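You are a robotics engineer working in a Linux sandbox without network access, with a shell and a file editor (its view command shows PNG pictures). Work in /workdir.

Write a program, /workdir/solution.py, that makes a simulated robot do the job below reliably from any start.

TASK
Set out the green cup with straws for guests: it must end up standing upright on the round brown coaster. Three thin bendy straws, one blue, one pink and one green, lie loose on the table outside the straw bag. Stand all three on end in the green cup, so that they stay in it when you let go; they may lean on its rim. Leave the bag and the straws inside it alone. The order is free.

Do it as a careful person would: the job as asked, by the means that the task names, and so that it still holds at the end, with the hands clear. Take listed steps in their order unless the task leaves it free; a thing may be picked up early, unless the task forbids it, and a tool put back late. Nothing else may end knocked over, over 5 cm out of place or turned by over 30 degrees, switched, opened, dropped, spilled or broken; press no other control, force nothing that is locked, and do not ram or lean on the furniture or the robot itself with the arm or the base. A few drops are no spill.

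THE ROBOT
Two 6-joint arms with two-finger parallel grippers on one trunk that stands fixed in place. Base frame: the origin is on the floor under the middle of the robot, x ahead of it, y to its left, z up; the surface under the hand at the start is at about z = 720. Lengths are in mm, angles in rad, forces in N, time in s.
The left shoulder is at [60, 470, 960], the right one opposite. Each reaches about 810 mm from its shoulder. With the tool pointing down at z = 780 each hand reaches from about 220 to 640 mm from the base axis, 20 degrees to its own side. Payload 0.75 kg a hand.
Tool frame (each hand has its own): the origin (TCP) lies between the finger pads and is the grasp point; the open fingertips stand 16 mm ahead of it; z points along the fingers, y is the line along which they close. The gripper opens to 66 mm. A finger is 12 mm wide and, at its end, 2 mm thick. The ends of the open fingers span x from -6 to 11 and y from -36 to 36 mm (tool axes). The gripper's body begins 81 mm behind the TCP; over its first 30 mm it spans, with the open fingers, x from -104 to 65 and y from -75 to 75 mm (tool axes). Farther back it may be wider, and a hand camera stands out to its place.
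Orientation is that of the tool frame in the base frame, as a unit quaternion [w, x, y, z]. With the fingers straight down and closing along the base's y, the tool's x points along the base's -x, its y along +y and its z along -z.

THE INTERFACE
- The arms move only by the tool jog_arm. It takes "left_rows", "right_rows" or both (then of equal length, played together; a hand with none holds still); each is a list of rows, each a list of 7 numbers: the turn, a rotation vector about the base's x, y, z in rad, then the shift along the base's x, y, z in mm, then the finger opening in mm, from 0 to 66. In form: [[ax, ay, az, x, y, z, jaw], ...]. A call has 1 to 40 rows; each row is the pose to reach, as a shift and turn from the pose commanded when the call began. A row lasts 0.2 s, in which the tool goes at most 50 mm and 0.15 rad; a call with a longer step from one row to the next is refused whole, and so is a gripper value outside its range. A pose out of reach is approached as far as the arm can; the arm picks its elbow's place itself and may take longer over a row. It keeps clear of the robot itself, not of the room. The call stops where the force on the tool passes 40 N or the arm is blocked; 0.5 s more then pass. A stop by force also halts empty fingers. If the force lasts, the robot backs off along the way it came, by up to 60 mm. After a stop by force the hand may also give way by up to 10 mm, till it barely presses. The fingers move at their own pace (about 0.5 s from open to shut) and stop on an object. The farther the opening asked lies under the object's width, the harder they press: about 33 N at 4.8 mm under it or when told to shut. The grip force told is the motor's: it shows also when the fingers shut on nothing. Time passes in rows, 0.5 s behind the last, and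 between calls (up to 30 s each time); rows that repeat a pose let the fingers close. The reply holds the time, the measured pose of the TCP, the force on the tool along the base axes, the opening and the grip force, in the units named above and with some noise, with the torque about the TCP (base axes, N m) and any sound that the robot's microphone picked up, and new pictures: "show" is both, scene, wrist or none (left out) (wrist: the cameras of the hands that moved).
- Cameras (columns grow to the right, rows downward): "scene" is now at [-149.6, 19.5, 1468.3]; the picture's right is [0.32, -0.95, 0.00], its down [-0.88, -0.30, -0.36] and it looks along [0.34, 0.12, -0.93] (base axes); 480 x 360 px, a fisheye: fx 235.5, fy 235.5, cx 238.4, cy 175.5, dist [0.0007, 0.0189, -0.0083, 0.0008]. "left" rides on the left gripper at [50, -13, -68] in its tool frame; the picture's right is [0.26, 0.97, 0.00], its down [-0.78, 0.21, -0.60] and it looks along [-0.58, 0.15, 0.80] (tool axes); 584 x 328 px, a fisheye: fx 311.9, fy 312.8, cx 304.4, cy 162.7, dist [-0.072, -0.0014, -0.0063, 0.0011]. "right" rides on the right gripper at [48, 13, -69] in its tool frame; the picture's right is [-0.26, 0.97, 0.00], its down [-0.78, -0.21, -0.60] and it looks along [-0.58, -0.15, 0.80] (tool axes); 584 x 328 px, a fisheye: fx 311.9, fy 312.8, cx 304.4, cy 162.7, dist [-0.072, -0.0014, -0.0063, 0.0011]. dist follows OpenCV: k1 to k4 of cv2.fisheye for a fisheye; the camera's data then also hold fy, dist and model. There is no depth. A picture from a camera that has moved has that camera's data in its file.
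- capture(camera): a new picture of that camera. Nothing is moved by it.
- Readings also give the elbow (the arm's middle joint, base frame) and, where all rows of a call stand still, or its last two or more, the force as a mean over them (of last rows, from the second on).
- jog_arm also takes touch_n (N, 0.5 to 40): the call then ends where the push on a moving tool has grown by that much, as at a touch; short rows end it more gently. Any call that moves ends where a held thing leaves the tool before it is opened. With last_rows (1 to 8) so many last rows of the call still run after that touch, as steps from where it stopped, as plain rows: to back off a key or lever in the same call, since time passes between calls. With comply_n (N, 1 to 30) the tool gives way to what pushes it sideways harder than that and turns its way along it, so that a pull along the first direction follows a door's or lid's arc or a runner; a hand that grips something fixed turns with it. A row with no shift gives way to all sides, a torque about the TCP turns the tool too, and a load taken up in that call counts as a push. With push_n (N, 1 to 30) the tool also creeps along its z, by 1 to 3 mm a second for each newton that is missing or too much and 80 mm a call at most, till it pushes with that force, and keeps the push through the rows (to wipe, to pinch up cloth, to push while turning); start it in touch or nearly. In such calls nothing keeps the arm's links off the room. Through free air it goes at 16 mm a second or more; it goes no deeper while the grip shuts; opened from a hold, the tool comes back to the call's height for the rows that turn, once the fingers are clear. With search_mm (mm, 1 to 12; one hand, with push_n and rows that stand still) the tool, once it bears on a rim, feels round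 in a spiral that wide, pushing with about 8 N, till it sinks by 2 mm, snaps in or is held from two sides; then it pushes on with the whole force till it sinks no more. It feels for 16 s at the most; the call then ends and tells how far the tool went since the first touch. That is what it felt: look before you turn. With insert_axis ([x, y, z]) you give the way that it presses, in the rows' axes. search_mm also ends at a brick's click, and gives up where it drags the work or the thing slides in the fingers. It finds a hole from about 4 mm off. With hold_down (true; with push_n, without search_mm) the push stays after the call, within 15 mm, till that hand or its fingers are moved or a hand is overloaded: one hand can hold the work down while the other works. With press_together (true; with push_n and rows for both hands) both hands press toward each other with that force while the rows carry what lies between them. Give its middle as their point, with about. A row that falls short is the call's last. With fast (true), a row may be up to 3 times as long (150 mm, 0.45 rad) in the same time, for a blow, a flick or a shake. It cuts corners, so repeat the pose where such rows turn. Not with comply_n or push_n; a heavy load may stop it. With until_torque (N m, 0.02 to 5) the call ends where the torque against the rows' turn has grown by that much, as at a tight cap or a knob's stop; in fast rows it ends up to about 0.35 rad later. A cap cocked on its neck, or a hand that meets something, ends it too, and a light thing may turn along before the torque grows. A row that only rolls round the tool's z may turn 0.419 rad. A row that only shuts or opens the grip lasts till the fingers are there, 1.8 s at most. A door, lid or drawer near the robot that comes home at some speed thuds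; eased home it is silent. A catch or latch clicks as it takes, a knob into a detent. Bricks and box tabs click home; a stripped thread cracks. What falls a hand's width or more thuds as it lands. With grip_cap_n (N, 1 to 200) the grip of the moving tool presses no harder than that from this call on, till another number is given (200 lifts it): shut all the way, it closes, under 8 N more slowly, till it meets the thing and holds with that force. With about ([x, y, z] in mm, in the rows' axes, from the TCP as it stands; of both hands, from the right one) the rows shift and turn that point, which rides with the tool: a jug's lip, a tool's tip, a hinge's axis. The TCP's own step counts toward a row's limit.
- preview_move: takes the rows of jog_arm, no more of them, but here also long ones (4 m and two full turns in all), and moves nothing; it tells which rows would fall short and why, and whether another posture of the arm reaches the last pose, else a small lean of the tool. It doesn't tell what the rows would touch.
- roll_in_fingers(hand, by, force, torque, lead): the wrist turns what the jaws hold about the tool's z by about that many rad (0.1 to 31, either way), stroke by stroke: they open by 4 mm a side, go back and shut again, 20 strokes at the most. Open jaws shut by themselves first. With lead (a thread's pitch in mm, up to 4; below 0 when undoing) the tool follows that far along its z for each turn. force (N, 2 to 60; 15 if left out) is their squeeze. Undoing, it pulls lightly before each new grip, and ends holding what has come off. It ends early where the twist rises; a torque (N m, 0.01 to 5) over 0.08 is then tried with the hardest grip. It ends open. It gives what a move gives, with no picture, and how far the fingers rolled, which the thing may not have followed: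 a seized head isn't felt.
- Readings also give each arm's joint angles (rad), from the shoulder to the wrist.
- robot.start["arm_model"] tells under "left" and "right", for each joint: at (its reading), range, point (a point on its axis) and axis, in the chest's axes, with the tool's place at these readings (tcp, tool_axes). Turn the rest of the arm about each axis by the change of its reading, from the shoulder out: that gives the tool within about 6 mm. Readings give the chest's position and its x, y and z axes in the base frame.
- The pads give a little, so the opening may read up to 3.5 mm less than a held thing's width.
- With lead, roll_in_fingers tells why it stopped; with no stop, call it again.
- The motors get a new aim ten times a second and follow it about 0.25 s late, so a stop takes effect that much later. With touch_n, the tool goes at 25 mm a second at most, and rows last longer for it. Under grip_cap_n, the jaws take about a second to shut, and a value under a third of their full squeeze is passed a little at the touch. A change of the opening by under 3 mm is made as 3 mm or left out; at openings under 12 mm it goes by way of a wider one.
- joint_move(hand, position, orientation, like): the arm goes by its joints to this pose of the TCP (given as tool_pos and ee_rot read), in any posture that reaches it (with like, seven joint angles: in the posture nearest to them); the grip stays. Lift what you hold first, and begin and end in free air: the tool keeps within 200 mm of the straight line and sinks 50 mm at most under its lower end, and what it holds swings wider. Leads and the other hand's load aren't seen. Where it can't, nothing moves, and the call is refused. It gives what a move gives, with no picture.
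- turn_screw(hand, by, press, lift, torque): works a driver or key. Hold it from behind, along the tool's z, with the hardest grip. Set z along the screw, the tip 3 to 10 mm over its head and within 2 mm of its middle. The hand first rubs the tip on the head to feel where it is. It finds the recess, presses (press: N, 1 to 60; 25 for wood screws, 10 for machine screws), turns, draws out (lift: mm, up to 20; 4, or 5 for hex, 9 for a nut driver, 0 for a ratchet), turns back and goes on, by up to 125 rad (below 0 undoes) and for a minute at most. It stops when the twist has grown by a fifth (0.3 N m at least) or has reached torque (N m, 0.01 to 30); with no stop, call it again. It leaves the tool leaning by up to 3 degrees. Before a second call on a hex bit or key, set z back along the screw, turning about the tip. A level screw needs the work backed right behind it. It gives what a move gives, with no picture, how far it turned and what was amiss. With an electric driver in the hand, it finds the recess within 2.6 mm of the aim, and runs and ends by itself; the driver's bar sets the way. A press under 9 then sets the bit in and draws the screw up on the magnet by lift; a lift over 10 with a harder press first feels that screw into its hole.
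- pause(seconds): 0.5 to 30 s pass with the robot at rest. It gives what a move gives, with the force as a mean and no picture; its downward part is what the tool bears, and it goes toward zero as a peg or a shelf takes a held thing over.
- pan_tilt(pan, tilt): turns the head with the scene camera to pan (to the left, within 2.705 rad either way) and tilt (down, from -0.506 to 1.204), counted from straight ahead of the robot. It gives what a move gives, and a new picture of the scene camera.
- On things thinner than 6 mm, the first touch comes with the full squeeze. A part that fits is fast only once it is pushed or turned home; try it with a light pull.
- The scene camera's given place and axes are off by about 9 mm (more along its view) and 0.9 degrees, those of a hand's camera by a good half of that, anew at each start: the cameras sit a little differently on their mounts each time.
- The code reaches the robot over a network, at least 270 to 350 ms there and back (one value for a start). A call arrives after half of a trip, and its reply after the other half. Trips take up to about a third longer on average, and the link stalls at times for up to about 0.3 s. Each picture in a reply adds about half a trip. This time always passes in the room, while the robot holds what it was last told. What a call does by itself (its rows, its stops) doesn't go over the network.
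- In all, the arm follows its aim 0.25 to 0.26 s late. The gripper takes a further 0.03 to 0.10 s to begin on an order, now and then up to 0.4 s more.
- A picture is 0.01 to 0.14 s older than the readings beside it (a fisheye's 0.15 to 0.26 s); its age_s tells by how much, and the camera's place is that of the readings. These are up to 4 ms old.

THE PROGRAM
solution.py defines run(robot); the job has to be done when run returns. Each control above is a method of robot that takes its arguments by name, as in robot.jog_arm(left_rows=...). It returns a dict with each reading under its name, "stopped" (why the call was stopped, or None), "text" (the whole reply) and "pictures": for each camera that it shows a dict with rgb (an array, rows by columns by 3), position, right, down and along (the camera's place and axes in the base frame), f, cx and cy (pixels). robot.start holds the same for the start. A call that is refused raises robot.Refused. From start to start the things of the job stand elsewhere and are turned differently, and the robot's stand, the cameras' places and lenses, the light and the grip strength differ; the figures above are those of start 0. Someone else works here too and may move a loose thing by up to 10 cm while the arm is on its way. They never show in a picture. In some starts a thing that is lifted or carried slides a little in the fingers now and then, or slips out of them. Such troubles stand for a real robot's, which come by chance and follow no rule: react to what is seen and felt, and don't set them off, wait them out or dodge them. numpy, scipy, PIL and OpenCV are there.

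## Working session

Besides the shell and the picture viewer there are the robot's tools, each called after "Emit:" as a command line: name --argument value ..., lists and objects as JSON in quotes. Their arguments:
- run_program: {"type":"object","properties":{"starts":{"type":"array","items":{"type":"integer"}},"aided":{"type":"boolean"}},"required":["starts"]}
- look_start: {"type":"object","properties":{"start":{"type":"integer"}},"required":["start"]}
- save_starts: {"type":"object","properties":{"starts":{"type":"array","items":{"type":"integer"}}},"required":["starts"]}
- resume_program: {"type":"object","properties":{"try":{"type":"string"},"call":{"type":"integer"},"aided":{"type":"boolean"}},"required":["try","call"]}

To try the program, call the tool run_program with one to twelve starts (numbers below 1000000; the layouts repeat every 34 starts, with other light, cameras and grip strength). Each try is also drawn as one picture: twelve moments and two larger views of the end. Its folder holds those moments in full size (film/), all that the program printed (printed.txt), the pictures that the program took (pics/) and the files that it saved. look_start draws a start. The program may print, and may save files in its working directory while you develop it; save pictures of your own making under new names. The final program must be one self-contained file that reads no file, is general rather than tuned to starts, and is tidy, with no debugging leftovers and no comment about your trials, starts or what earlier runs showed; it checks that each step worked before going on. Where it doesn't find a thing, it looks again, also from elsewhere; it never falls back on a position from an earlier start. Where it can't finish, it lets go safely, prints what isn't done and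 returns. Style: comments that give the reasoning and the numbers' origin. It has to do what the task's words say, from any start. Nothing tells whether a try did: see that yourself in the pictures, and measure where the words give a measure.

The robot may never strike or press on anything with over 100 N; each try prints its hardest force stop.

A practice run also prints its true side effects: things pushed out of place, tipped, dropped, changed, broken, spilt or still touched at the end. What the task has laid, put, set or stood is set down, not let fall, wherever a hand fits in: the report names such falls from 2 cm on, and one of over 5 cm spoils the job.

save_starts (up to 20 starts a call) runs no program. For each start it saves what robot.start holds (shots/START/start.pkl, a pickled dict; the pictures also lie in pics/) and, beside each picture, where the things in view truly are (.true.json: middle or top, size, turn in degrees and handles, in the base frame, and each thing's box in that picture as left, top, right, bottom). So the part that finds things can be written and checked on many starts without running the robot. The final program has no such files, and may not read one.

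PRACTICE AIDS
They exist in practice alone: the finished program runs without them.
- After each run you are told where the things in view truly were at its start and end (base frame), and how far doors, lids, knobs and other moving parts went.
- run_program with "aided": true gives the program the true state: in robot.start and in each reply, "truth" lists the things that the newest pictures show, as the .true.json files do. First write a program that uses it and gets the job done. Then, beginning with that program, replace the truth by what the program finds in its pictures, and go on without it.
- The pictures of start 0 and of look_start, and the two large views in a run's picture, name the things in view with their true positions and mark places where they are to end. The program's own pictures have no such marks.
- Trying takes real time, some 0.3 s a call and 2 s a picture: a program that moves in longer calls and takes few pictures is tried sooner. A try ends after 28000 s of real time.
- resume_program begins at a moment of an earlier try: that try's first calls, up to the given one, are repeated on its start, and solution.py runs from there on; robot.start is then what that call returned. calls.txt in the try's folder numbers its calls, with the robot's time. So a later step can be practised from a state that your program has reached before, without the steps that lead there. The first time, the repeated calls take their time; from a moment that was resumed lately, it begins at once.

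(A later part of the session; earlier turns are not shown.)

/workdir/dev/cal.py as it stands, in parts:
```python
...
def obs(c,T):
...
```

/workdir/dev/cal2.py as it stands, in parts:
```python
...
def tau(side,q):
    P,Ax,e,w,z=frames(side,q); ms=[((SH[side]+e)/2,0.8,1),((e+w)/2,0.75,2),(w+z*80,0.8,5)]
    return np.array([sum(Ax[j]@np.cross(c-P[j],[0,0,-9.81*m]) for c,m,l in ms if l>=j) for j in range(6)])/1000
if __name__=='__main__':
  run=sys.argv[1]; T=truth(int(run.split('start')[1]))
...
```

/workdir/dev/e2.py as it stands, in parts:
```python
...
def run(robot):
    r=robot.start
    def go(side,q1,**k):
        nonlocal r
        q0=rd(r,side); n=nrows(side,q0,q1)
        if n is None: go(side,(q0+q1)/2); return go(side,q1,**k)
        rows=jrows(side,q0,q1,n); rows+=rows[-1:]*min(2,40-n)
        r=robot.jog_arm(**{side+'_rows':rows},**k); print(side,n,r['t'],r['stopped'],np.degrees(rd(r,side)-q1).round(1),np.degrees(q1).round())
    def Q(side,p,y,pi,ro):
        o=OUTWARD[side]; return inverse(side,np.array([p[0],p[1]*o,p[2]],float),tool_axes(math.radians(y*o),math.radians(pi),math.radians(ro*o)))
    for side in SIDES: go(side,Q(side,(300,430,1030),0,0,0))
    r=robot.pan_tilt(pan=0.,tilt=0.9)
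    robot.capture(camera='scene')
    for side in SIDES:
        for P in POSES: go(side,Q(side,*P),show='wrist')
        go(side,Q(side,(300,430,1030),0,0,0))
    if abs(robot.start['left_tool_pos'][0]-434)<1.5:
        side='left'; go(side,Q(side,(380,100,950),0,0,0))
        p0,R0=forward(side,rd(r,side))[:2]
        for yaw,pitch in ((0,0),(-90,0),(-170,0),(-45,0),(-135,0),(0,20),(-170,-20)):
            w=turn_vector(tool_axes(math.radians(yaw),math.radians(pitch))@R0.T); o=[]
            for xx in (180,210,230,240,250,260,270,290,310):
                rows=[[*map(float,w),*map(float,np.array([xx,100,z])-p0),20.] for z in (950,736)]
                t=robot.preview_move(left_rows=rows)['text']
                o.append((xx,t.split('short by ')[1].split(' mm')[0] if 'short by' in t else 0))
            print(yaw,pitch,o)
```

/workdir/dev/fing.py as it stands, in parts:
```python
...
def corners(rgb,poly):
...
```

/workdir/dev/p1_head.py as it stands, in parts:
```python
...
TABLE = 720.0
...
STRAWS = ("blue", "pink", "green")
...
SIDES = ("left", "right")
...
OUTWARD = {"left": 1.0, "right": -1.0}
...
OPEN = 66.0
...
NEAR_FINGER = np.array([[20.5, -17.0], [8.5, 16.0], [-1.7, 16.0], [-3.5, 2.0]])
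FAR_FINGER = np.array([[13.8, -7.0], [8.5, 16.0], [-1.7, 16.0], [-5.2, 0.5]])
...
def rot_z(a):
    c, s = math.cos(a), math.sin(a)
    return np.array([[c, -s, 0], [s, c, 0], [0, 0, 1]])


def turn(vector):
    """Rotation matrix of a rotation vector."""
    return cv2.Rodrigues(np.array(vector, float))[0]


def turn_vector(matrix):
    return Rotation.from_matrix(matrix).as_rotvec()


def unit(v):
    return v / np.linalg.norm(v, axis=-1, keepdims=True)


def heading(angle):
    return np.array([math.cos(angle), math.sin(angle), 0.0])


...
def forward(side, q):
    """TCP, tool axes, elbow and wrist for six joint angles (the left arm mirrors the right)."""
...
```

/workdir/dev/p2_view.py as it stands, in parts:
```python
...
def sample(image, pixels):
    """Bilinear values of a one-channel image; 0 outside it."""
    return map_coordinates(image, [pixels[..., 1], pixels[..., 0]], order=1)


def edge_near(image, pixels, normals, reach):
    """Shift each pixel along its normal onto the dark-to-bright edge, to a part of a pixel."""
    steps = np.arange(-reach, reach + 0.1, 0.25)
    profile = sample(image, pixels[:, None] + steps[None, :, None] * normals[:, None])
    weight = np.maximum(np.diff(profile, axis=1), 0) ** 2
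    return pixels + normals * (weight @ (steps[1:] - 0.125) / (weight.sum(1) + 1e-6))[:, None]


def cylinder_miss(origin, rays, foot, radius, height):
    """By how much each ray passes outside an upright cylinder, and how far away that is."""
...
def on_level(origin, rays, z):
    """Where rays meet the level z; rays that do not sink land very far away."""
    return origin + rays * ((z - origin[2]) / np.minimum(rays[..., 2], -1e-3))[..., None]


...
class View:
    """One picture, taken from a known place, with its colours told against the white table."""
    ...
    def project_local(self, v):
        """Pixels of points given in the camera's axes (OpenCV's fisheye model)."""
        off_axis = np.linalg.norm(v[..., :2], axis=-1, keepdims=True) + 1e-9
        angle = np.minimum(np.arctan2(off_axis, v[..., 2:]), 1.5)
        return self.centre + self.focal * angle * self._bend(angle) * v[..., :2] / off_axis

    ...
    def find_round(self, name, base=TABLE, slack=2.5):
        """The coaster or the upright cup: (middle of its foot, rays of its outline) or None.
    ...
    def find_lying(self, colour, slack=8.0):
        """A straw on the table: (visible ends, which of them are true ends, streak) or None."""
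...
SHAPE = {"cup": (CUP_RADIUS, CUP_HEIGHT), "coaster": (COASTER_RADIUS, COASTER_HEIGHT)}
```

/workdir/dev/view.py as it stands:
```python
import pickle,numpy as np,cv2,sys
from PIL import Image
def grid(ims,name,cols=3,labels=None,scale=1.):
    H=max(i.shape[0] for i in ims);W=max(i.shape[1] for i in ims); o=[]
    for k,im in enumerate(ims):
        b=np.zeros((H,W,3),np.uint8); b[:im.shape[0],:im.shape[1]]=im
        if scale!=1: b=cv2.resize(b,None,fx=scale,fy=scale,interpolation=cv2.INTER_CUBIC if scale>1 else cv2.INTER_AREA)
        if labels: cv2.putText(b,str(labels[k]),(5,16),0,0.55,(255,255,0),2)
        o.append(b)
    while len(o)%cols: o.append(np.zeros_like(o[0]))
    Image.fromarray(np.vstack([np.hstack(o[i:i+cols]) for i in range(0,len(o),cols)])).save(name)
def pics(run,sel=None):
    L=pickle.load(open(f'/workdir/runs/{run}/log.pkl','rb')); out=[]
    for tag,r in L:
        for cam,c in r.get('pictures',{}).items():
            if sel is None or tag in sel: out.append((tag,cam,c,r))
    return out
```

Emit:
run_program --starts '[2,6,17,1]'

```text
start 2: the program ran to its end; ended at 125 s after 92 calls; force stops 0; side effects: none; picture: runs/004_start2/film.png
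truly, at the start (base frame, mm): green straw cup middle [678.0, 142.0, 772.0], turned 141.0 degrees; coaster middle [481.0, -5.0, 723.0], turned 63.0 degrees; short bendy straw middle [386.0, 235.0, 723.0], turned 69.0 degrees; green cup top [682.0, 149.0, 724.0], turned 141.0 degrees; short bendy straw middle [341.0, 38.0, 723.0], turned 50.0 degrees; short bendy straw middle [292.0, -140.0, 723.0], turned -90.0 degrees; tumbler middle [542.0, -250.0, 766.0], turned -90.0 degrees; straw bag middle [654.0, 382.0, 731.0]; tumbler middle [652.0, -240.0, 766.0], turned -90.0 degrees; teaspoon middle [522.0, -370.0, 727.0], turned -10.0 degrees
truly, at the end (base frame, mm): green straw cup middle [678.0, 142.0, 772.0], turned 141.0 degrees; coaster middle [481.0, -5.0, 723.0], turned 63.0 degrees; short bendy straw middle [386.0, 235.0, 723.0], turned 69.0 degrees; short bendy straw middle [341.0, 38.0, 723.0], turned 50.0 degrees; short bendy straw middle [292.0, -140.0, 723.0], turned -90.0 degrees; far loop of the green cup middle [635.0, 143.0, 793.0], turned to 0.0 degrees (shut 0.0, open 160.0); teaspoon middle [522.0, -370.0, 727.0], turned -10.0 degrees; sponge middle [512.0, -620.0, 736.0]; tumbler middle [542.0, -250.0, 766.0], turned -90.0 degrees; water jug middle [643.0, -500.0, 825.0], turned -110.0 degrees; lid middle [572.0, -750.0, 951.0], turned -90.0 degrees; lid middle [662.0, -660.0, 998.0], turned -90.0 degrees
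truly, parts that move: far loop of the green cup turns from 0 (shut) to 160 (open) degrees: 0 at the start, 0 to 0 on the way, 0 at the end
 30.2 None [-0.2  1.8 -0.4  0.5  0.4 -0.6] [ 54.  11. 103. -36.  50.  30.]
left 14 34.4 None [-0.7 -2.   0.   2.3  0.2 -1.6] [ 62.  28.  90. -31.  64. -37.]
left 16 39.1 None [-0.1  1.8 -1.1  3.  -0.9 -3.3] [  56.   15.  119. -103.   31.  -55.]
left 5 41.5 None [-0.2 -2.   0.  -0.7  0.1 -0.6] [  64.   23.  123. -115.   62.  -31.]
left 26 48.2 None [ 0.3  0.6 -0.2 -0.4  0.7 -0.2] [ 49.  47.  56.  -3.  92. -11.]
left 7 51.0 None [ 0.2  2.  -1.  -0.3  0.8  0.4] [45.  5. 95. -0. 80. 10.]
left 9 54.2 None [-0.2 -0.6 -1.1  0.2  0.5  0.2] [  9. -22. 118.  -0.  84.   9.]
right 9 57.3 None [-0.3 -0.7  0.6  0.2 -0.  -0.3] [45.  5. 95.  0. 80. 10.]
right 10 60.7 None [-0.3  0.1 -0.3  0.6  0.1 -0.3] [ 53.  11.  96.  -8.  85. -31.]
right 12 64.5 None [-0.1  0.3 -0.3  0.8  0.7 -0.4] [  44.   30.   68.   -5.   81. -105.]
right 8 67.5 None [ 0.2  2.1 -0.5 -0.3 -0.1  0.3] [  18.   17.   89.   14.   55. -102.]
right 19 72.7 None [ 0.8  0.7 -4.3 -2.2  5.1  0.4] [46. 42. 59.  7. 98. 21.]
right 11 76.3 None [-0.3  2.  -0.4  0.7  0.1 -0.7] [ 54.  11. 103. -36.  50.  30.]
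right 14 80.6 None [-0.8 -2.1 -0.1  2.6  0.5 -2.2] [ 62.  28.  90. -31.  64. -37.]
right 16 85.2 None [-0.   1.9 -1.   2.3 -1.  -2.1] [  56.   15.  119. -103.   31.  -55.]
right 5 87.6 None [-0.5 -2.4  0.3 -1.2 -0.3 -0.2] [  64.   23.  123. -115.   62.  -31.]
right 26 94.2 None [ 0.3  0.6  0.1 -0.3  0.6 -0.4] [ 49.  47.  56.  -3.  92. -11.]
right 7 97.1 None [ 0.1  1.9 -0.8 -0.2  0.2  0. ] [45.  5. 95.  0. 80. 10.]
right 9 100.2 None [-0.1 -0.6 -1.1  0.   0.6  0.4] [  9. -22. 118.   0.  84.   9.]
left 13 104.1 None [-0.  -0.6  1.2 -0.5 -0.4  0.1] [49. 28. 71. -0. 81. 49.]
0 0 [(180, '112.0'), (210, '26.0'), (230, '25.0'), (240, '15.0'), (250, 0), (260, 0), (270, 0), (290, 0), (310, 0)]
-90 0 [(180, '111.0'), (210, '109.0'), (230, '64.0'), (240, '20.0'), (250, 0), (260, 0), (270, 0), (290, 0), (310, 0)]
-170 0 [(180, '111.0'), (210, '44.0'), (230, 0), (240, 0), (250, 0), (260, 0), (270, 0), (290, 0), (310, 0)]
-45 0 [(180, '111.0'), (210, '102.0'), (230, '57.0'), (240, '19.0'), (250, 0), (260, 0), (270, 0), (290, 0), (310, 0)]
-135 0 [(180, '111.0'), (210, '92.0'), (230, '56.0'), (240, '17.0'), (250, 0), (260, 0), (270, 0), (290, 0), (310, 0)]
0 20 [(180, '110.0'), (210, '65.0'), (230, '49.0'), (240, '49.0'), (250, '49.0'), (260, '44.0'), (270, 0), (290, 0), (310, 0)]
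-170 -20 [(180, '107.0'), (210, '72.0'), (230, '38.0'), (240, '38.0'), (250, '38.0'), (260, '38.0'), (270, '38.0'), (290, '38.0'), (310, '32.0')]

start 6: the program ran to its end; ended at 102 s after 28 calls; force stops 0; side effects: none; picture: runs/004_start6/film.png
truly, at the start (base frame, mm): green straw cup middle [609.0, 166.0, 772.0], turned -102.0 degrees; coaster middle [492.0, -28.0, 723.0], turned -47.0 degrees; short bendy straw middle [365.0, 156.0, 723.0], turned -72.0 degrees; short bendy straw middle [321.0, -25.0, 723.0], turned -4.0 degrees; short bendy straw middle [294.0, -190.0, 723.0], turned -90.0 degrees; near loop of the green cup middle [574.0, 206.0, 793.0], turned to 0.0 degrees (shut 0.0, open 160.0); tumbler middle [544.0, -300.0, 766.0], turned -90.0 degrees; tumbler middle [654.0, -290.0, 766.0], turned -90.0 degrees; straw bag middle [704.0, 332.0, 731.0]
truly, at the end (base frame, mm): green straw cup middle [609.0, 166.0, 772.0], turned -102.0 degrees; coaster middle [492.0, -28.0, 723.0], turned -47.0 degrees; short bendy straw middle [365.0, 156.0, 723.0], turned -72.0 degrees; green cup top [601.0, 167.0, 724.0], turned -102.0 degrees; short bendy straw middle [321.0, -25.0, 723.0], turned -4.0 degrees; short bendy straw middle [294.0, -190.0, 723.0], turned -90.0 degrees; tumbler middle [544.0, -300.0, 766.0], turned -90.0 degrees; teaspoon middle [524.0, -420.0, 727.0], turned -10.0 degrees; water jug middle [644.0, -550.0, 825.0], turned -110.0 degrees; near loop of the green cup middle [574.0, 206.0, 793.0], turned to 0.0 degrees (shut 0.0, open 160.0); sponge middle [514.0, -670.0, 736.0]
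truly, parts that move: near loop of the green cup turns from 0 (shut) to 160 (open) degrees: 0 at the start, 0 to 0 on the way, 0 at the end; far loop of the green cup turns from 0 (shut) to 160 (open) degrees: 0 at the start, 0 to 0 on the way, 0 at the end
left 9 2.9 None [-0.2  0.7 -0.9  0.6  0.6 -0.4] [  9. -22. 118.  -0.  84.   9.]
right 13 6.8 None [-0.4  0.7 -1.5  0.7  1.4 -0.6] [  9. -22. 118.   0.  84.   9.]
left 8 11.8 None [-0.  -1.2  0.6  0.   0.2  0.2] [45.  5. 95. -0. 80. 10.]
left 10 15.3 None [-0.7  0.  -0.5  1.1 -0.4 -0.6] [ 53.  11.  96.  -8.  85. -31.]
left 12 19.1 None [ 0.3 -0.3  1.3 -0.1 -0.1  0.1] [  44.   30.   68.   -5.   81. -105.]
left 8 22.3 None [ 0.7  2.4 -0.9 -0.8  0.1  0.7] [  18.   17.   89.   14.   55. -102.]
left 19 27.5 None [ 0.2  0.5 -3.9 -2.6  5.   0.4] [46. 42. 59.  7. 98. 21.]
left 11 31.2 None [ 0.4  1.8 -0.4  0.3  0.8 -0.3] [ 54.  11. 103. -36.  50.  30.]
left 14 35.5 None [-0.9 -2.  -0.1  2.6  0.3 -2. ] [ 62.  28.  90. -31.  64. -37.]
left 16 40.1 None [-0.1  1.7 -1.   2.8 -1.  -2.9] [  56.   15.  119. -103.   31.  -55.]
left 5 42.6 None [-0.3 -2.1  0.1 -0.8 -0.2 -0.8] [  64.   23.  123. -115.   62.  -31.]
left 26 49.3 None [ 0.4  0.7 -0.3 -0.4  1.1  0.1] [ 49.  47.  56.  -3.  92. -11.]
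left 7 52.3 None [-0.3  2.  -0.9  0.   0.3 -0.4] [45.  5. 95. -0. 80. 10.]
left 9 55.5 None [ 0.3 -0.4 -1.5 -0.1  0.6  0.6] [  9. -22. 118.  -0.  84.   9.]
right 8 58.4 None [-0.2 -0.8  1.3  0.  -0.5  0.1] [45.  5. 95.  0. 80. 10.]
right 10 61.8 None [-0.4  0.1 -0.9  0.9  0.7 -0.5] [ 53.  11.  96.  -8.  85. -31.]
right 12 65.7 None [ 0.   0.2  0.3  0.6  0.4 -0.7] [  44.   30.   68.   -5.   81. -105.]
right 8 68.7 None [ 0.4  2.4 -0.8 -0.5 -0.2  0.7] [  18.   17.   89.   14.   55. -102.]
right 19 74.0 None [ 0.5  0.1 -3.4 -2.4  5.   0.2] [46. 42. 59.  7. 98. 21.]
right 11 77.6 None [-0.2  2.2 -1.4  1.1  0.5 -0.8] [ 54.  11. 103. -36.  50.  30.]
right 14 81.9 None [-0.7 -2.5  1.1  2.3 -0.1 -1.8] [ 62.  28.  90. -31.  64. -37.]
right 16 86.5 None [-0.2  1.5 -1.1  2.8 -1.7 -3.1] [  56.   15.  119. -103.   31.  -55.]
right 5 88.9 None [-0.3 -2.  -0.3 -0.3 -0.3 -1.1] [  64.   23.  123. -115.   62.  -31.]
right 26 95.7 None [ 0.3  0.6 -0.  -0.7  0.9  0.4] [ 49.  47.  56.  -3.  92. -11.]
right 7 98.5 None [ 0.2  2.  -1.3 -0.2  0.4  0.1] [45.  5. 95.  0. 80. 10.]
right 9 101.8 None [ 0.  -0.3 -1.1  0.2  0.8  0. ] [  9. -22. 118.   0.  84.   9.]

start 17: the program ran to its end; ended at 101 s after 28 calls; force stops 0; side effects: none; picture: runs/004_start17/film.png
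truly, at the start (base frame, mm): green straw cup middle [393.0, 209.0, 772.0], turned 49.0 degrees; coaster middle [449.0, -97.0, 723.0], turned -71.0 degrees; short bendy straw middle [280.0, 234.0, 723.0], turned -91.0 degrees; green cup top [399.0, 205.0, 724.0], turned 49.0 degrees; short bendy straw middle [241.0, -53.0, 723.0], turned -18.0 degrees; short bendy straw middle [238.0, -190.0, 723.0], turned -90.0 degrees; near loop of the green cup middle [403.0, 158.0, 793.0], turned to 0.0 degrees (shut 0.0, open 160.0); tumbler middle [488.0, -300.0, 766.0], turned -90.0 degrees; tumbler middle [598.0, -290.0, 766.0], turned -90.0 degrees; straw bag middle [654.0, 332.0, 731.0]
truly, at the end (base frame, mm): green straw cup middle [383.0, 271.0, 772.0], turned 46.0 degrees; coaster middle [449.0, -97.0, 723.0], turned -71.0 degrees; short bendy straw middle [280.0, 234.0, 723.0], turned -91.0 degrees; green cup top [389.0, 267.0, 724.0], turned 46.0 degrees; short bendy straw middle [241.0, -53.0, 723.0], turned -18.0 degrees; short bendy straw middle [238.0, -190.0, 723.0], turned -90.0 degrees; near loop of the green cup middle [391.0, 219.0, 793.0], turned to 0.9 degrees (shut 0.0, open 160.0); teaspoon middle [468.0, -420.0, 727.0], turned -10.0 degrees; tumbler middle [488.0, -300.0, 766.0], turned -90.0 degrees; water jug middle [588.0, -550.0, 825.0], turned -110.0 degrees; sponge middle [458.0, -670.0, 736.0]; tumbler middle [603.0, -390.0, 766.0], turned -90.0 degrees; lid middle [518.0, -800.0, 951.0], turned -90.0 degrees; tumbler middle [598.0, -290.0, 766.0], turned -90.0 degrees
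truly, parts that move: near loop of the green cup turns from 0 (shut) to 160 (open) degrees: 0 at the start, 0 to 0.9 on the way, 0.9 at the end; far loop of the green cup turns from 0 (shut) to 160 (open) degrees: 0 at the start, 0 to 0 on the way, 0 at the end
left 9 2.9 None [-0.4  0.4 -0.7  0.3  0.2 -0.4] [  9. -22. 118.  -0.  84.   9.]
right 14 7.0 None [-0.6  0.4 -1.8  0.8  1.6 -1. ] [  9. -22. 118.   0.  84.   9.]
left 8 12.1 None [-0.2 -0.8  0.3  0.4  0.6 -0.2] [45.  5. 95. -0. 80. 10.]
left 10 15.5 None [-0.3  0.  -0.5  0.7 -0.7 -0.1] [ 53.  11.  96.  -8.  85. -31.]
left 12 19.4 None [ 0.2  0.2  0.7 -0.3  0.3 -0. ] [  44.   30.   68.   -5.   81. -105.]
left 8 22.4 None [ 0.6  2.2 -1.  -0.5  0.1  0.6] [  18.   17.   89.   14.   55. -102.]
left 19 27.6 None [ 0.5  0.1 -2.7 -2.1  4.2  0.2] [46. 42. 59.  7. 98. 21.]
left 11 31.3 None [-0.1  1.6 -0.7  0.9  0.5 -0.6] [ 54.  11. 103. -36.  50.  30.]
left 14 35.5 None [-1.  -2.1  0.6  2.3 -0.2 -2.6] [ 62.  28.  90. -31.  64. -37.]
left 16 40.1 None [-0.   1.5 -1.3  3.4 -1.3 -3.2] [  56.   15.  119. -103.   31.  -55.]
left 5 42.5 None [-0.2 -1.9  0.4 -0.8 -0.1 -0.3] [  64.   23.  123. -115.   62.  -31.]
left 26 49.2 None [ 0.3  0.9 -0.7 -0.3  1.3  0. ] [ 49.  47.  56.  -3.  92. -11.]
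left 7 52.0 None [ 0.3  1.8 -1.4 -0.3  1.   0.5] [45.  5. 95. -0. 80. 10.]
left 9 55.2 None [-0.4  0.  -1.1  0.1 -0.  -0.1] [  9. -22. 118.  -0.  84.   9.]
right 9 58.3 None [-0.  -0.7  1.   0.  -0.1  0.2] [45.  5. 95.  0. 80. 10.]
right 10 61.7 None [-0.4  0.4 -0.7  0.9  0.4 -0.4] [ 53.  11.  96.  -8.  85. -31.]
right 12 65.5 None [-0.2  0.6 -0.5  0.9  0.8 -0.5] [  44.   30.   68.   -5.   81. -105.]
right 8 68.5 None [ 0.6  2.2 -0.8 -0.8 -0.3  0.6] [  18.   17.   89.   14.   55. -102.]
right 19 73.8 None [ 0.6 -0.1 -2.4 -2.1  4.3  0.5] [46. 42. 59.  7. 98. 21.]
right 11 77.4 None [-0.1  1.7 -0.6  0.7  0.1 -0.3] [ 54.  11. 103. -36.  50.  30.]
right 14 81.6 None [-0.9 -2.1  0.6  2.2 -0.1 -2.1] [ 62.  28.  90. -31.  64. -37.]
right 16 86.2 None [-0.1  1.5 -1.2  2.7 -1.3 -2.9] [  56.   15.  119. -103.   31.  -55.]
right 5 88.6 None [-0.3 -1.8  0.  -0.4  0.1 -0.5] [  64.   23.  123. -115.   62.  -31.]
right 26 95.3 None [ 0.4  0.2  0.5 -0.6  0.3  0.1] [ 49.  47.  56.  -3.  92. -11.]
right 7 98.1 None [ 0.3  1.9 -1.  -0.3  0.7  0.4] [45.  5. 95.  0. 80. 10.]
right 9 101.3 None [-0.6 -0.3 -1.3  0.3  0.6 -0.2] [  9. -22. 118.   0.  84.   9.]

start 1: the program ran to its end; ended at 104 s after 28 calls; force stops 0; side effects: none; picture: runs/004_start1/film.png
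truly, at the start (base frame, mm): green straw cup middle [620.0, 204.0, 772.0], turned 142.0 degrees; coaster middle [537.0, 10.0, 723.0], turned -29.0 degrees; short bendy straw middle [454.0, 240.0, 723.0], turned -34.0 degrees; green cup top [624.0, 211.0, 724.0], turned 142.0 degrees; short bendy straw middle [367.0, 33.0, 723.0], turned 61.0 degrees; short bendy straw middle [428.0, -170.0, 723.0], turned -130.0 degrees
truly, at the end (base frame, mm): green straw cup middle [620.0, 204.0, 772.0], turned 142.0 degrees; coaster middle [537.0, 10.0, 723.0], turned -29.0 degrees; short bendy straw middle [454.0, 240.0, 723.0], turned -34.0 degrees; green cup top [624.0, 211.0, 724.0], turned 142.0 degrees; short bendy straw middle [367.0, 33.0, 723.0], turned 61.0 degrees; short bendy straw middle [428.0, -170.0, 723.0], turned -130.0 degrees; far loop of the green cup middle [577.0, 204.0, 793.0], turned to 0.0 degrees (shut 0.0, open 160.0); teaspoon middle [583.0, -370.0, 727.0], turned -10.0 degrees; sponge middle [573.0, -620.0, 736.0]
truly, parts that move: far loop of the green cup turns from 0 (shut) to 160 (open) degrees: 0 at the start, 0 to 0 on the way, 0 at the end; near loop of the green cup turns from 0 (shut) to 160 (open) degrees: 0 at the start, 0 to 0 on the way, 0 at the end
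left 12 3.7 None [ 0.3  1.1 -0.9 -0.8  0.6  0.4] [  9. -22. 118.  -0.  84.   9.]
right 13 7.7 None [-1.   0.2 -1.1  1.   1.2 -1.2] [  9. -22. 118.   0.  84.   9.]
left 8 12.9 None [-0.  -1.3  1.4 -0.3 -0.5  0.3] [45.  5. 95. -0. 80. 10.]
left 10 16.4 None [-0.3  0.3 -0.8  0.9  0.4 -0.3] [ 53.  11.  96.  -8.  85. -31.]
left 12 20.3 None [ 0.1  0.7 -0.5  0.6  0.8 -0.4] [  44.   30.   68.   -5.   81. -105.]
left 8 23.4 None [ 0.2  2.1 -0.9 -0.6  0.1  0.3] [  18.   17.   89.   14.   55. -102.]
left 19 28.7 None [ 0.7  0.5 -3.6 -2.1  4.5  0.8] [46. 42. 59.  7. 98. 21.]
left 11 32.4 None [-0.1  2.1 -1.2  0.8  1.1 -1. ] [ 54.  11. 103. -36.  50.  30.]
left 14 36.6 None [-0.9 -2.3  0.6  2.6 -0.1 -2.2] [ 62.  28.  90. -31.  64. -37.]
left 16 41.3 None [ 0.1  1.5 -0.9  2.6 -1.2 -2.5] [  56.   15.  119. -103.   31.  -55.]
left 5 43.7 None [-0.6 -2.1  0.1 -0.9 -0.3 -0.7] [  64.   23.  123. -115.   62.  -31.]
left 26 50.5 None [ 0.4  0.9 -0.4 -0.2  1.   0.4] [ 49.  47.  56.  -3.  92. -11.]
left 7 53.3 None [ 0.1  1.6 -1.  -0.3  0.7 -0.1] [45.  5. 95. -0. 80. 10.]
left 9 56.5 None [-0.4  0.  -1.5  0.2  0.4 -0.1] [  9. -22. 118.  -0.  84.   9.]
right 9 59.6 None [-0.2 -0.3  0.4  0.   0.2  0. ] [45.  5. 95.  0. 80. 10.]
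right 10 63.0 None [-0.4  0.1 -0.5  1.  -0.  -0.6] [ 53.  11.  96.  -8.  85. -31.]
right 12 66.9 None [-0.2  0.6 -0.6  0.8  1.1 -0.5] [  44.   30.   68.   -5.   81. -105.]
right 8 70.0 None [ 0.4  2.  -0.7 -0.5 -0.3  0.3] [  18.   17.   89.   14.   55. -102.]
right 19 75.4 None [ 0.6  0.4 -3.  -2.   4.3  0.7] [46. 42. 59.  7. 98. 21.]
right 11 79.0 None [ 0.1  1.4 -0.6  0.4  0.4 -0.7] [ 54.  11. 103. -36.  50.  30.]
right 14 83.3 None [-0.9 -1.8  0.2  2.3  0.2 -2. ] [ 62.  28.  90. -31.  64. -37.]
right 16 87.9 None [-0.   1.5 -1.2  2.3 -1.2 -2.5] [  56.   15.  119. -103.   31.  -55.]
right 5 90.4 None [-0.5 -2.   0.2 -0.5 -0.6 -0.2] [  64.   23.  123. -115.   62.  -31.]
right 26 97.2 None [ 0.4  0.8 -0.3 -0.4  1.1  0. ] [ 49.  47.  56.  -3.  92. -11.]
right 7 100.0 None [-0.   2.  -1.7  0.1  1.   0. ] [45.  5. 95.  0. 80. 10.]
right 9 103.4 None [ 0.2 -0.7 -0.9 -0.2  0.6  0.2] [  9. -22. 118.   0.  84.   9.]
```

```bash
ls /workdir/runs
```

```text
003_start0
004_start1
004_start17
004_start2
004_start6
```

```bash
cd /workdir/dev && cat > lib.py <<'E'
import pickle,json,sys,glob,time
from view import grid
exec(open('/workdir/dev/p1_head.py').read()); exec(open('/workdir/dev/p2_view.py').read())
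np.set_printoptions(linewidth=200,suppress=True,precision=2)
def load(run): return pickle.load(open(f'/workdir/runs/{run}/log.pkl','rb'))
def truth(start):
    th={}
    for c in ['scene','left','right']:
        for t in json.load(open(f'/workdir/shots/{start%34}/pics/000_{c}.true.json'))['things']:
            th[(t['name'],tuple(t.get('centre',t.get('top'))))]=t
    T={'straws':[]}
    for (n,c),t in th.items():
        if n=='coaster': T['coaster']=np.array(c)
        if n=='green straw cup':
            a=np.radians(t['yaw']); T['cup']=np.array(c[:2])+rot_z(a)[:2,:2]@[1.0,-7.9]; T['cupyaw']=t['yaw']
        if n=='short bendy straw':
            a=np.radians(t['yaw']); T['straws'].append((np.array(c),heading(a)))
    return T
def given(c):
    u,_,vt=np.linalg.svd(np.stack([c['right'],c['down'],c['along']],1)); return np.array(c['position'],float),u@vt
def qR(q): return Rotation.from_quat([q[1],q[2],q[3],q[0]]).as_matrix()
def rd(r,side): return np.delete(np.array(r[side+'_joint angles'],float),2)
E
python3 - <<'E'
exec(open('lib.py').read())
for run in ['004_start2','004_start6']:
  for side in SIDES:
    A=[]
    for n,k,r in load(run)[1:]:
        if side in r.get('pictures',{}):
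            o,C=given(r['pictures'][side]); p,R=forward(side,rd(r,side))[:2]; p2=np.array(r[side+'_tool_pos']); R2=qR(r[side+'_ee_rot'])
            A.append(np.r_[p-p2,(o-p)@R,(o-p2)@R2,np.degrees(turn_vector(R.T@C)),np.degrees(turn_vector(R2.T@C))])
    A=np.array(A); print(run,side,A.mean(0),'\n    ',A.std(0))
for run in ['004_start17','004_start2']:
  ims=[];lab=[]
  for i,(n,k,r) in enumerate(load(run)[1:]):
    for cam,c in r.get('pictures',{}).items():
        t=time.time(); v=View(cam,c,*given(c)); o=f'{i} {cam}'
        for nm in SHAPE:
            f=v.find_round(nm,slack=4.)
            if f: o+=f' {nm}{f[0][:2].round()}n{len(f[1])}'
        for col in STRAWS:
            f=v.find_lying(col,slack=30)
            if f: o+=f' {col}{f[0].mean(0)[:2].round()}L{np.linalg.norm(f[0][1]-f[0][0]):.0f}{"".join(b[0] for b in f[2].beyond)}'
        if run=='004_start17' or cam=='scene': print(o,round(time.time()-t,2))
E
```

```text
004_start2 left [ -0.02   0.08  -0.01  47.59 -12.78 -70.92  47.55 -12.73 -70.95 -31.26 -24.    72.36 -31.22 -23.95  72.48] 
     [0.25 0.22 0.23 0.9  0.91 0.5  0.9  0.83 0.47 0.06 0.09 0.06 0.06 0.09 0.04]
004_start2 right [  0.1   -0.02   0.29  47.62  12.61 -69.    47.74  12.44 -69.14 -25.68 -33.44 100.79 -25.65 -33.43 100.79] 
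     [0.24 0.32 0.36 0.46 0.36 0.22 0.26 0.21 0.3  0.04 0.09 0.04 0.07 0.13 0.06]
004_start6 left [  0.03   0.13   0.    48.45 -13.   -70.58  48.43 -12.86 -70.63 -31.18 -24.    72.4  -31.13 -23.97  72.44] 
     [0.2  0.29 0.34 0.56 0.38 0.27 0.52 0.41 0.22 0.05 0.06 0.05 0.06 0.03 0.05]
004_start6 right [  0.04  -0.11  -0.01  47.88  12.75 -69.37  47.94  12.8  -69.33 -25.72 -33.42 100.8  -25.69 -33.39 100.79] 
     [0.19 0.25 0.29 0.34 0.27 0.22 0.24 0.24 0.21 0.04 0.05 0.04 0.06 0.05 0.03]
2 scene cup[397. 202.]n46 coaster[ 446. -101.]n58 blue[277. 229.]L191tt pink[279. -69.]L113ht green[ 235. -193.]L199tt 0.12
3 scene cup[396. 202.]n48 coaster[ 445. -102.]n57 blue[277. 225.]L181tt pink[277. -69.]L114ht green[ 233. -194.]L199tt 0.1
4 left cup[397. 211.]n155 pink[257. -39.]L133th green[ 222. -158.]L183tt 0.08
5 left cup[395. 212.]n142 blue[275. 206.]L113th pink[254. -38.]L136th green[ 222. -155.]L182tt 0.09
6 left cup[396. 215.]n133 coaster[432. -75.]n83 blue[277. 286.]L139ht pink[231. -29.]L197tt green[ 227. -158.]L184tt 0.09
7 left blue[273. 260.]L137hh green[ 219. -181.]L135th 0.08
8 left cup[404. 210.]n155 pink[273. -53.]L111hh green[ 226. -157.]L162ht 0.07
9 left 0.06
10 left blue[284. 177.]L48th pink[280. -39.]L113ht green[ 241. -107.]L88ht 0.08
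11 left coaster[465. -73.]n86 green[ 267. -145.]L114hh 0.07
12 left 0.07
13 left coaster[438. -87.]n144 pink[196. -26.]L120ht 0.07
14 left cup[391. 272.]n151 pink[257. -40.]L134th green[ 223. -158.]L184tt 0.07
16 right cup[376. 278.]n49 coaster[440. -91.]n197 blue[267. 161.]L46ht pink[282. -65.]L94ht 0.09
17 right coaster[440. -96.]n153 blue[265. 188.]L111ht pink[259. -63.]L140th green[ 233. -175.]L165th 0.07
18 right cup[381. 267.]n59 coaster[451. -98.]n206 blue[275. 211.]L164ht pink[246. -59.]L193ht green[ 246. -193.]L193tt 0.09
19 right cup[390. 246.]n117 coaster[ 453. -105.]n143 blue[286. 212.]L192tt 0.09
20 right coaster[441. -90.]n282 pink[295. -68.]L71th 0.07
21 right 0.05
22 right coaster[445. -99.]n298 blue[273. 144.]L40ht pink[166. -39.]L48hh green[ 239. -182.]L85hh 0.08
23 right cup[383. 235.]n110 coaster[ 449. -103.]n297 blue[279. 180.]L122th 0.09
24 right coaster[ 447. -111.]n202 0.07
25 right coaster[443. -96.]n337 blue[269. 156.]L45ht pink[245. -58.]L180th 0.08
26 right cup[376. 279.]n47 coaster[440. -91.]n203 pink[284. -66.]L91ht 0.1
2 scene cup[685. 150.]n41 coaster[482.  -3.]n54 blue[388. 237.]L197tt pink[343.  40.]L197tt green[ 293. -139.]L196tt 0.09
3 scene cup[683. 150.]n42 coaster[481.  -3.]n56 blue[386. 237.]L197tt pink[342.  41.]L196tt green[ 292. -137.]L194tt 0.09
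```

```bash
cd /workdir/dev && cat > ba.py <<'E'
exec(open('/workdir/dev/lib.py').read())
from cal2 import tau
def finger_mount(side,views,pos,axes):
    image=np.percentile([v.level for v in views],80,axis=0).astype(np.float32); view=views[0]
    contrast=np.log(image+0.12)
    shifts=np.array(list(product(range(-36,37),repeat=2)),float)[:,None]
    model=[];seen=[]
    for outline,y in ((NEAR_FINGER,-OUTWARD[side]*OPEN/2),(FAR_FINGER,OUTWARD[side]*OPEN/2)):
        points=np.insert(outline,1,y,axis=1); corners=view.project_local((points-pos)@axes)
        P=[];N=[]
        for a,b in zip(corners,corners[1:]):
            n=unit((b-a)[::-1]*[-1,1]); n*=np.sign(n@(a+b-corners[0]-corners[3]))
            P.append(np.linspace(a,b,16)[2:-2]); N.append(np.tile(n,(12,1)))
        P=np.vstack(P);N=np.vstack(N)
        sc=np.clip(sample(contrast,P+shifts+2*N)-sample(contrast,P+shifts-2*N),-.3,.5).mean(1)
        E=edge_near(image,P+shifts[sc.argmax()],N,5).reshape(3,12,2)
        L=[cv2.fitLine(e.astype(np.float32),cv2.DIST_L1,0,.01,.01).ravel() for e in E]
        for k in (0,1):
            t=np.linalg.solve(np.c_[L[k][:2],-L[k+1][:2]],L[k+1][2:]-L[k][2:])[0]
            seen.append(L[k][2:]+t*L[k][:2]); model.append(points[k+1])
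    return np.array(model),np.array(seen)
def getobs(run):
    V=[];M={}
    for i,(n,k,r) in enumerate(load(run)[1:]):
        if n=='pan_tilt': continue
        for cam,c in r.get('pictures',{}).items():
            v=View(cam,c,*given(c),joints=rd(r,cam) if cam!='scene' else None); v.i=i; v.obs={}
            if cam!='scene':
                p,R=forward(cam,v.joints)[:2]; M.setdefault(cam,[]).append(np.r_[(v.origin-p)@R,turn_vector(R.T@v.axes)]); v.tau=tau(cam,v.joints)
            for nm in SHAPE:
                f=v.find_round(nm,slack=4.)
                if f: v.obs[nm]=(f[0][:2],f[1][np.linspace(0,len(f[1])-1,16).astype(int)])
            for col in STRAWS:
                f=v.find_lying(col,slack=30)
                if f: v.obs[col]=f
            V.append(v)
    M={s:np.mean(M[s],0) for s in M}; M={s:(M[s][:3],turn(M[s][3:])) for s in M}
    F={s:finger_mount(s,[v for v in V if v.camera==s],*M[s]) for s in M}
    return V,M,F
def solve(V,M,F,flex=np.zeros(6),T=None,skip=(),fix=np.zeros(6),lash=np.zeros(6)):
    names=list(SHAPE)+list(STRAWS); L0={}
    for nm in names:
        c=[v for v in V if nm in v.obs]
        if nm in SHAPE: L0[nm]=np.r_[c[0].obs[nm][0],0]
        else:
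            e,tr,_=max((v.obs[nm] for v in c),key=lambda f:sum(f[1])*100+np.linalg.norm(f[0][1]-f[0][0])); u=unit(e[1]-e[0])
            mid=e.mean(0) if tr[0]==tr[1] else (e[0]+u*98.5 if tr[0] else e[1]-u*98.5); L0[nm]=np.r_[mid[:2],math.atan2(u[1],u[0])]
    sig=np.r_[np.tile(np.r_[[.05]*6,[4]*3,[.006]*3,flex+1e-7,lash+1e-7],2),[6]*3,[.01]*3,np.tile([50,50,.3],5)]
    def cam(x,v):
        if v.camera=='scene': return v.origin+x[48:51],turn(x[51:54])@v.axes
        a=x[24*SIDES.index(v.camera):]; p,R=forward(v.camera,v.joints+a[:6]+(a[12:18]+fix)*v.tau+a[18:24]*np.tanh(v.tau/.05))[:2]
        return p+R@(M[v.camera][0]+a[6:9]),R@M[v.camera][1]@turn(a[9:12])
    def res1(x,v,o,C,nm):
        l=L0[nm]+x[54+3*names.index(nm):][:3]
        if nm in SHAPE:
            m,w=cylinder_miss(o,v.obs[nm][1]@C.T,(l[0],l[1],TABLE),*SHAPE[nm]); return m/w*v.focal[0]*.5
        _,tr,st=v.obs[nm]; e=on_level(o,st.ends@C.T,723.); w=np.linalg.norm(e-o,axis=1)/v.focal[0]; u=heading(l[2]); d=e-[l[0],l[1],723]; t=d@u
        return np.r_[np.cross(u,d)[:,2]/w*1.5,((t-98.5*np.sign(t-t[::-1]))/w)[tr]*.7]
    def f(x):
        out=[x/sig*.7]
        for j,s in enumerate(SIDES):
            a=x[24*j:]; v=[v for v in V if v.camera==s][0]
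            out.append((v.project_local((F[s][0]-M[s][0]-a[6:9])@M[s][1]@turn(a[9:12]))-F[s][1]).ravel()*.7)
        for v in V:
            if v.i in skip: continue
            o,C=cam(x,v); out+=[res1(x,v,o,C,nm) for nm in v.obs]
        return np.concatenate(out)
    x=np.zeros(len(sig))
    for loss,fs in (('soft_l1',2),('cauchy',1)): x=least_squares(f,x,loss=loss,f_scale=fs,x_scale=sig,max_nfev=15).x
    return x,cam,res1,{nm:L0[nm]+x[54+3*k:][:3] for k,nm in enumerate(names)},f
if __name__=='__main__':
  for run in sys.argv[1:]:
    T=truth(int(run.split('start')[1])); V,M,F=getobs(run)
    if run=='004_start17':
        for v in V:
            if v.i>=14: v.obs.pop('cup',None)
    for flex,lash in ((np.zeros(6),np.zeros(6)),(np.array([0,.004,.004,.03,.03,0]),np.zeros(6)),(np.array([0,.004,.004,.03,.03,0]),np.array([0,0,0,.01,.01,0]))):
        t=time.time(); x,cam,res1,L,f=solve(V,M,F,flex,lash=lash)
        print(run,'cost',np.log1p(f(x)**2).sum().round(1),'t',round(time.time()-t,1),'cup',L['cup'][:2]-T['cup'],'coaster',L['coaster'][:2]-T['coaster'][:2],'straws',*[min((L[c][:2]-a[:2] for a,u in T['straws']),key=np.linalg.norm).round(1) for c in STRAWS])
        for j in range(2): a=x[24*j:]; print('   dq',np.degrees(a[:6]).round(1),'m',a[6:9].round(1),np.degrees(a[9:12]).round(1),'flex',np.degrees(a[13:17]),'lash',np.degrees(a[21:23]))
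    print('   rms',[round(float(np.sqrt(np.mean(np.concatenate([res1(x,v,*cam(x,v),nm) for nm in v.obs])**2))),1) for v in V if v.obs],'finger',f(x)[69:85].round(1))
E
python3 ba.py 004_start2 004_start6 004_start17 004_start1
```

```text
004_start2 cost 158.4 t 6.0 cup [14.08  4.12] coaster [11.16  1.1 ] straws [9.3 1.2] [10.7  0.5] [11.6 -0.2]
   dq [-0.3  0.4 -0.8  0.1 -1.7  3. ] m [ 2.8 -0.9 -1.7] [0.  0.1 0.5] flex [-0.  0.  0.  0.] lash [0. 0.]
   dq [ 0.9  0.5 -0.6 -2.  -3.4 -1.1] m [ 4.   1.2 -4.4] [0.7 0.3 0.3] flex [-0. -0. -0.  0.] lash [0. 0.]
004_start2 cost 142.3 t 9.0 cup [15.15  3.25] coaster [12.49  0.7 ] straws [10.9  0.5] [12.1  0. ] [12.9 -0.4]
   dq [-0.4  0.9 -1.6  0.1 -1.7  2.8] m [ 2.9 -0.9 -1.3] [-0.1  0.1  0.5] flex [-0.04  0.17 -0.06  0.27] lash [0. 0.]
   dq [ 0.8  0.8 -0.3 -2.1 -3.3 -1. ] m [ 3.7  0.5 -3.6] [0.7 0.4 0.2] flex [-0.03 -0.16  0.03  0.31] lash [0. 0.]
004_start2 cost 138.8 t 6.7 cup [14.52  3.32] coaster [11.89  0.82] straws [10.4  0.6] [11.6  0.1] [12.3 -0.2]
   dq [-0.3  0.8 -1.4  0.1 -1.7  2.9] m [ 3.  -0.9 -1.4] [-0.1  0.1  0.5] flex [-0.04  0.11 -0.45  0.09] lash [0.08 0.04]
   dq [ 0.9  0.8  0.  -2.1 -3.3 -0.9] m [ 3.9  0.5 -3.7] [0.7 0.5 0.2] flex [-0.03 -0.24 -0.71 -0.1 ] lash [0.1  0.09]
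   rms [0.2, 0.5, 0.5, 0.6, 0.7, 0.5, 0.4, 0.4, 0.2, 0.3, 0.7, 0.5, 0.4, 0.4, 0.5, 0.5, 0.4, 0.5, 0.7, 0.4, 0.6, 0.5, 0.4] finger [ 0.6  0.8  0.3 -0.2 -0.2  0.7 -0.2  0.3 -1.5  0.9 -1.4 -0.   0.3  0.2  0.   0. ]
004_start6 cost 185.3 t 9.5 cup [0.81 3.82] coaster [-0.86  0.59] straws [-3.  -0.3] [-1.3 -0.4] [-1.2 -0.5]
   dq [-0.3 -0.2  0.1  0.1  1.5 -0.9] m [-5.6  0.5  5.1] [0.1 0.1 0.1] flex [-0.  0.  0.  0.] lash [-0. -0.]
   dq [-0.5 -0.2 -0.   1.4  1.1  1.1] m [ 2.2 -4.5 -0.9] [-0.3 -0.3  0. ] flex [ 0.  0.  0. -0.] lash [-0. -0.]
004_start6 cost 175.7 t 6.0 cup [0.02 1.73] coaster [-1.93 -1.37] straws [-3.7 -2. ] [-2.4 -2.3] [-2.2 -2.1]
   dq [-0.1 -0.  -0.1  0.1  1.5 -0.9] m [-5.8  0.5  5.2] [0.1 0.1 0.1] flex [-0.01  0.03  0.02  0.15] lash [-0. -0.]
   dq [-0.6 -0.7 -0.1  1.4  0.9  1.2] m [ 2.7 -4.5 -1.2] [-0.4 -0.3 -0.1] flex [ 0.04  0.16  0.2  -0.42] lash [-0. -0.]
004_start6 cost 164.9 t 8.3 cup [0.99 3.09] coaster [-1.18 -0.16] straws [-2.8 -0.5] [-1.7 -1. ] [-1.7 -1. ]
   dq [-0.4 -0.3 -1.   0.2  1.5 -1.2] m [-5.7  0.3  5.1] [-0.   0.2  0.1] flex [0.01 0.35 0.7  1.26] lash [-0.11 -0.29]
   dq [-0.6 -0.5 -0.6  1.5  0.9  1.1] m [ 2.5 -4.6 -1.1] [-0.4 -0.3 -0. ] flex [ 0.02  0.26  0.41 -0.07] lash [-0.06 -0.06]
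   rms [0.2, 0.6, 0.5, 0.5, 1.1, 0.6, 0.6, 0.5, 0.7, 0.6, 0.5, 0.5, 0.5, 0.4, 0.6, 0.8, 0.4, 0.3, 0.3, 0.5, 0.4, 0.4, 0.5] finger [ 0.2  1.  -0.1  0.7 -0.5  0.6 -0.3  0.4 -0.5  1.3 -0.4  0.6  0.3  0.2  0.3  0. ]
004_start17 cost 96.2 t 5.4 cup [ 6.62 -3.73] coaster [ 4.25 -4.58] straws [ 7.7 -2.9] [ 4.9 -2.2] [ 2.9 -2. ]
   dq [ 0.5  0.3 -0.6  0.2 -2.   2. ] m [ 3.1  2.3 -2.8] [ 0.1 -0.1 -0.2] flex [-0.  0.  0.  0.] lash [-0.  0.]
   dq [-0.4  0.3 -0.7 -0.7  1.2  1.4] m [-1.8 -1.6 -4.8] [-0.3 -0.1  0.1] flex [-0.  0.  0.  0.] lash [0. 0.]
004_start17 cost 74.1 t 5.1 cup [ 6.85 -6.32] coaster [ 4.83 -6.5 ] straws [ 8.6 -5.2] [ 5.3 -3.9] [ 3.4 -3.7]
   dq [ 0.4  0.9 -3.4  0.5 -2.2  1.9] m [ 3.   2.2 -2.9] [ 0.  -0.  -0.2] flex [-0.05  0.77  0.01  0.28] lash [-0.  0.]
   dq [-0.6  0.1 -0.8 -0.8  1.2  1.3] m [-1.6 -1.4 -4.9] [-0.4 -0.1  0.1] flex [0.02 0.08 0.09 0.04] lash [0. 0.]
004_start17 cost 72.4 t 5.7 cup [ 6.42 -5.5 ] coaster [ 4.41 -5.65] straws [ 8.2 -4.3] [ 4.9 -3. ] [ 3.  -2.8]
   dq [ 0.4  0.6 -3.1  0.5 -2.2  1.9] m [ 2.9  2.1 -2.7] [ 0.   0.  -0.2] flex [-0.03  0.74  0.34 -0.22] lash [-0.05  0.09]
   dq [-0.5  0.2 -0.7 -0.7  1.2  1.4] m [-1.6 -1.5 -5. ] [-0.3 -0.1  0.1] flex [ 0.01  0.01 -0.35 -0.28] lash [0.07 0.1 ]
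   rms [0.4, 0.7, 1.1, 0.4, 0.5, 0.9, 0.2, 0.2, 0.3, 0.3, 0.5, 0.4, 0.2, 0.3, 0.2, 0.4, 0.2, 0.1, 0.5, 0.6] finger [-0.1  0.8 -0.1 -0.1  0.5  0.3  0.5 -0.  -0.2  0.7  0.2  0.2  0.5  0.2  0.4 -0.2]
004_start1 cost 211.4 t 9.0 cup [ 1.16 10.6 ] coaster [1.17 7.7 ] straws [-3.7  6.7] [0.1 4.4] [4.3 5.5]
   dq [-1.1  0.5 -0.9  0.3  3.7 -2.9] m [-4.2  3.2 -5.5] [-0.2 -0.1 -0.5] flex [-0.  0.  0.  0.] lash [0. 0.]
   dq [ 2.2  0.4 -0.8 -3.6 -1.4  6. ] m [ 3.   1.2 -5.3] [0.1 0.3 0.1] flex [-0.  0.  0.  0.] lash [0. 0.]
004_start1 cost 154.8 t 13.8 cup [1.33 8.57] coaster [1.78 5.73] straws [-2.6  4.5] [0.9 2.7] [5.  3.9]
   dq [-1.2  1.1 -1.8  0.4  3.7 -2.9] m [-4.8  2.8 -3.9] [-0.3 -0.  -0.3] flex [-0.07  0.2   0.44  0.39] lash [-0.  0.]
   dq [ 2.   0.9 -1.5 -3.5 -1.3  5.8] m [ 3.9  1.5 -5.5] [-0.1  0.2  0. ] flex [-0.06  0.16  0.48  0.19] lash [-0.  0.]
004_start1 cost 149.4 t 7.5 cup [1.29 9.73] coaster [1.69 6.99] straws [-2.6  5.9] [0.9 4.1] [4.8 5.3]
   dq [-1.2  0.8 -1.7  0.4  3.7 -3. ] m [-4.7  2.8 -4. ] [-0.3 -0.  -0.3] flex [-0.05  0.22  0.66  0.5 ] lash [-0.02 -0.04]
   dq [ 2.   1.2 -1.3 -3.4 -1.2  5.9] m [ 3.9  1.4 -5.7] [-0.1  0.2  0. ] flex [-0.07  0.05  0.19 -0.41] lash [0.03 0.25]
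   rms [0.2, 0.5, 0.5, 0.5, 0.8, 0.3, 0.7, 0.4, 0.5, 0.5, 0.5, 0.5, 0.4, 1.1, 0.5, 0.5, 0.3, 0.9, 0.5, 0.9, 1.0, 1.1, 0.3] finger [ 0.2  0.5 -0.2  0.4 -0.2 -0.  -0.3 -0.1 -0.6  0.7 -0.3 -0.1  0.9  0.4  0.8 -0. ]
```

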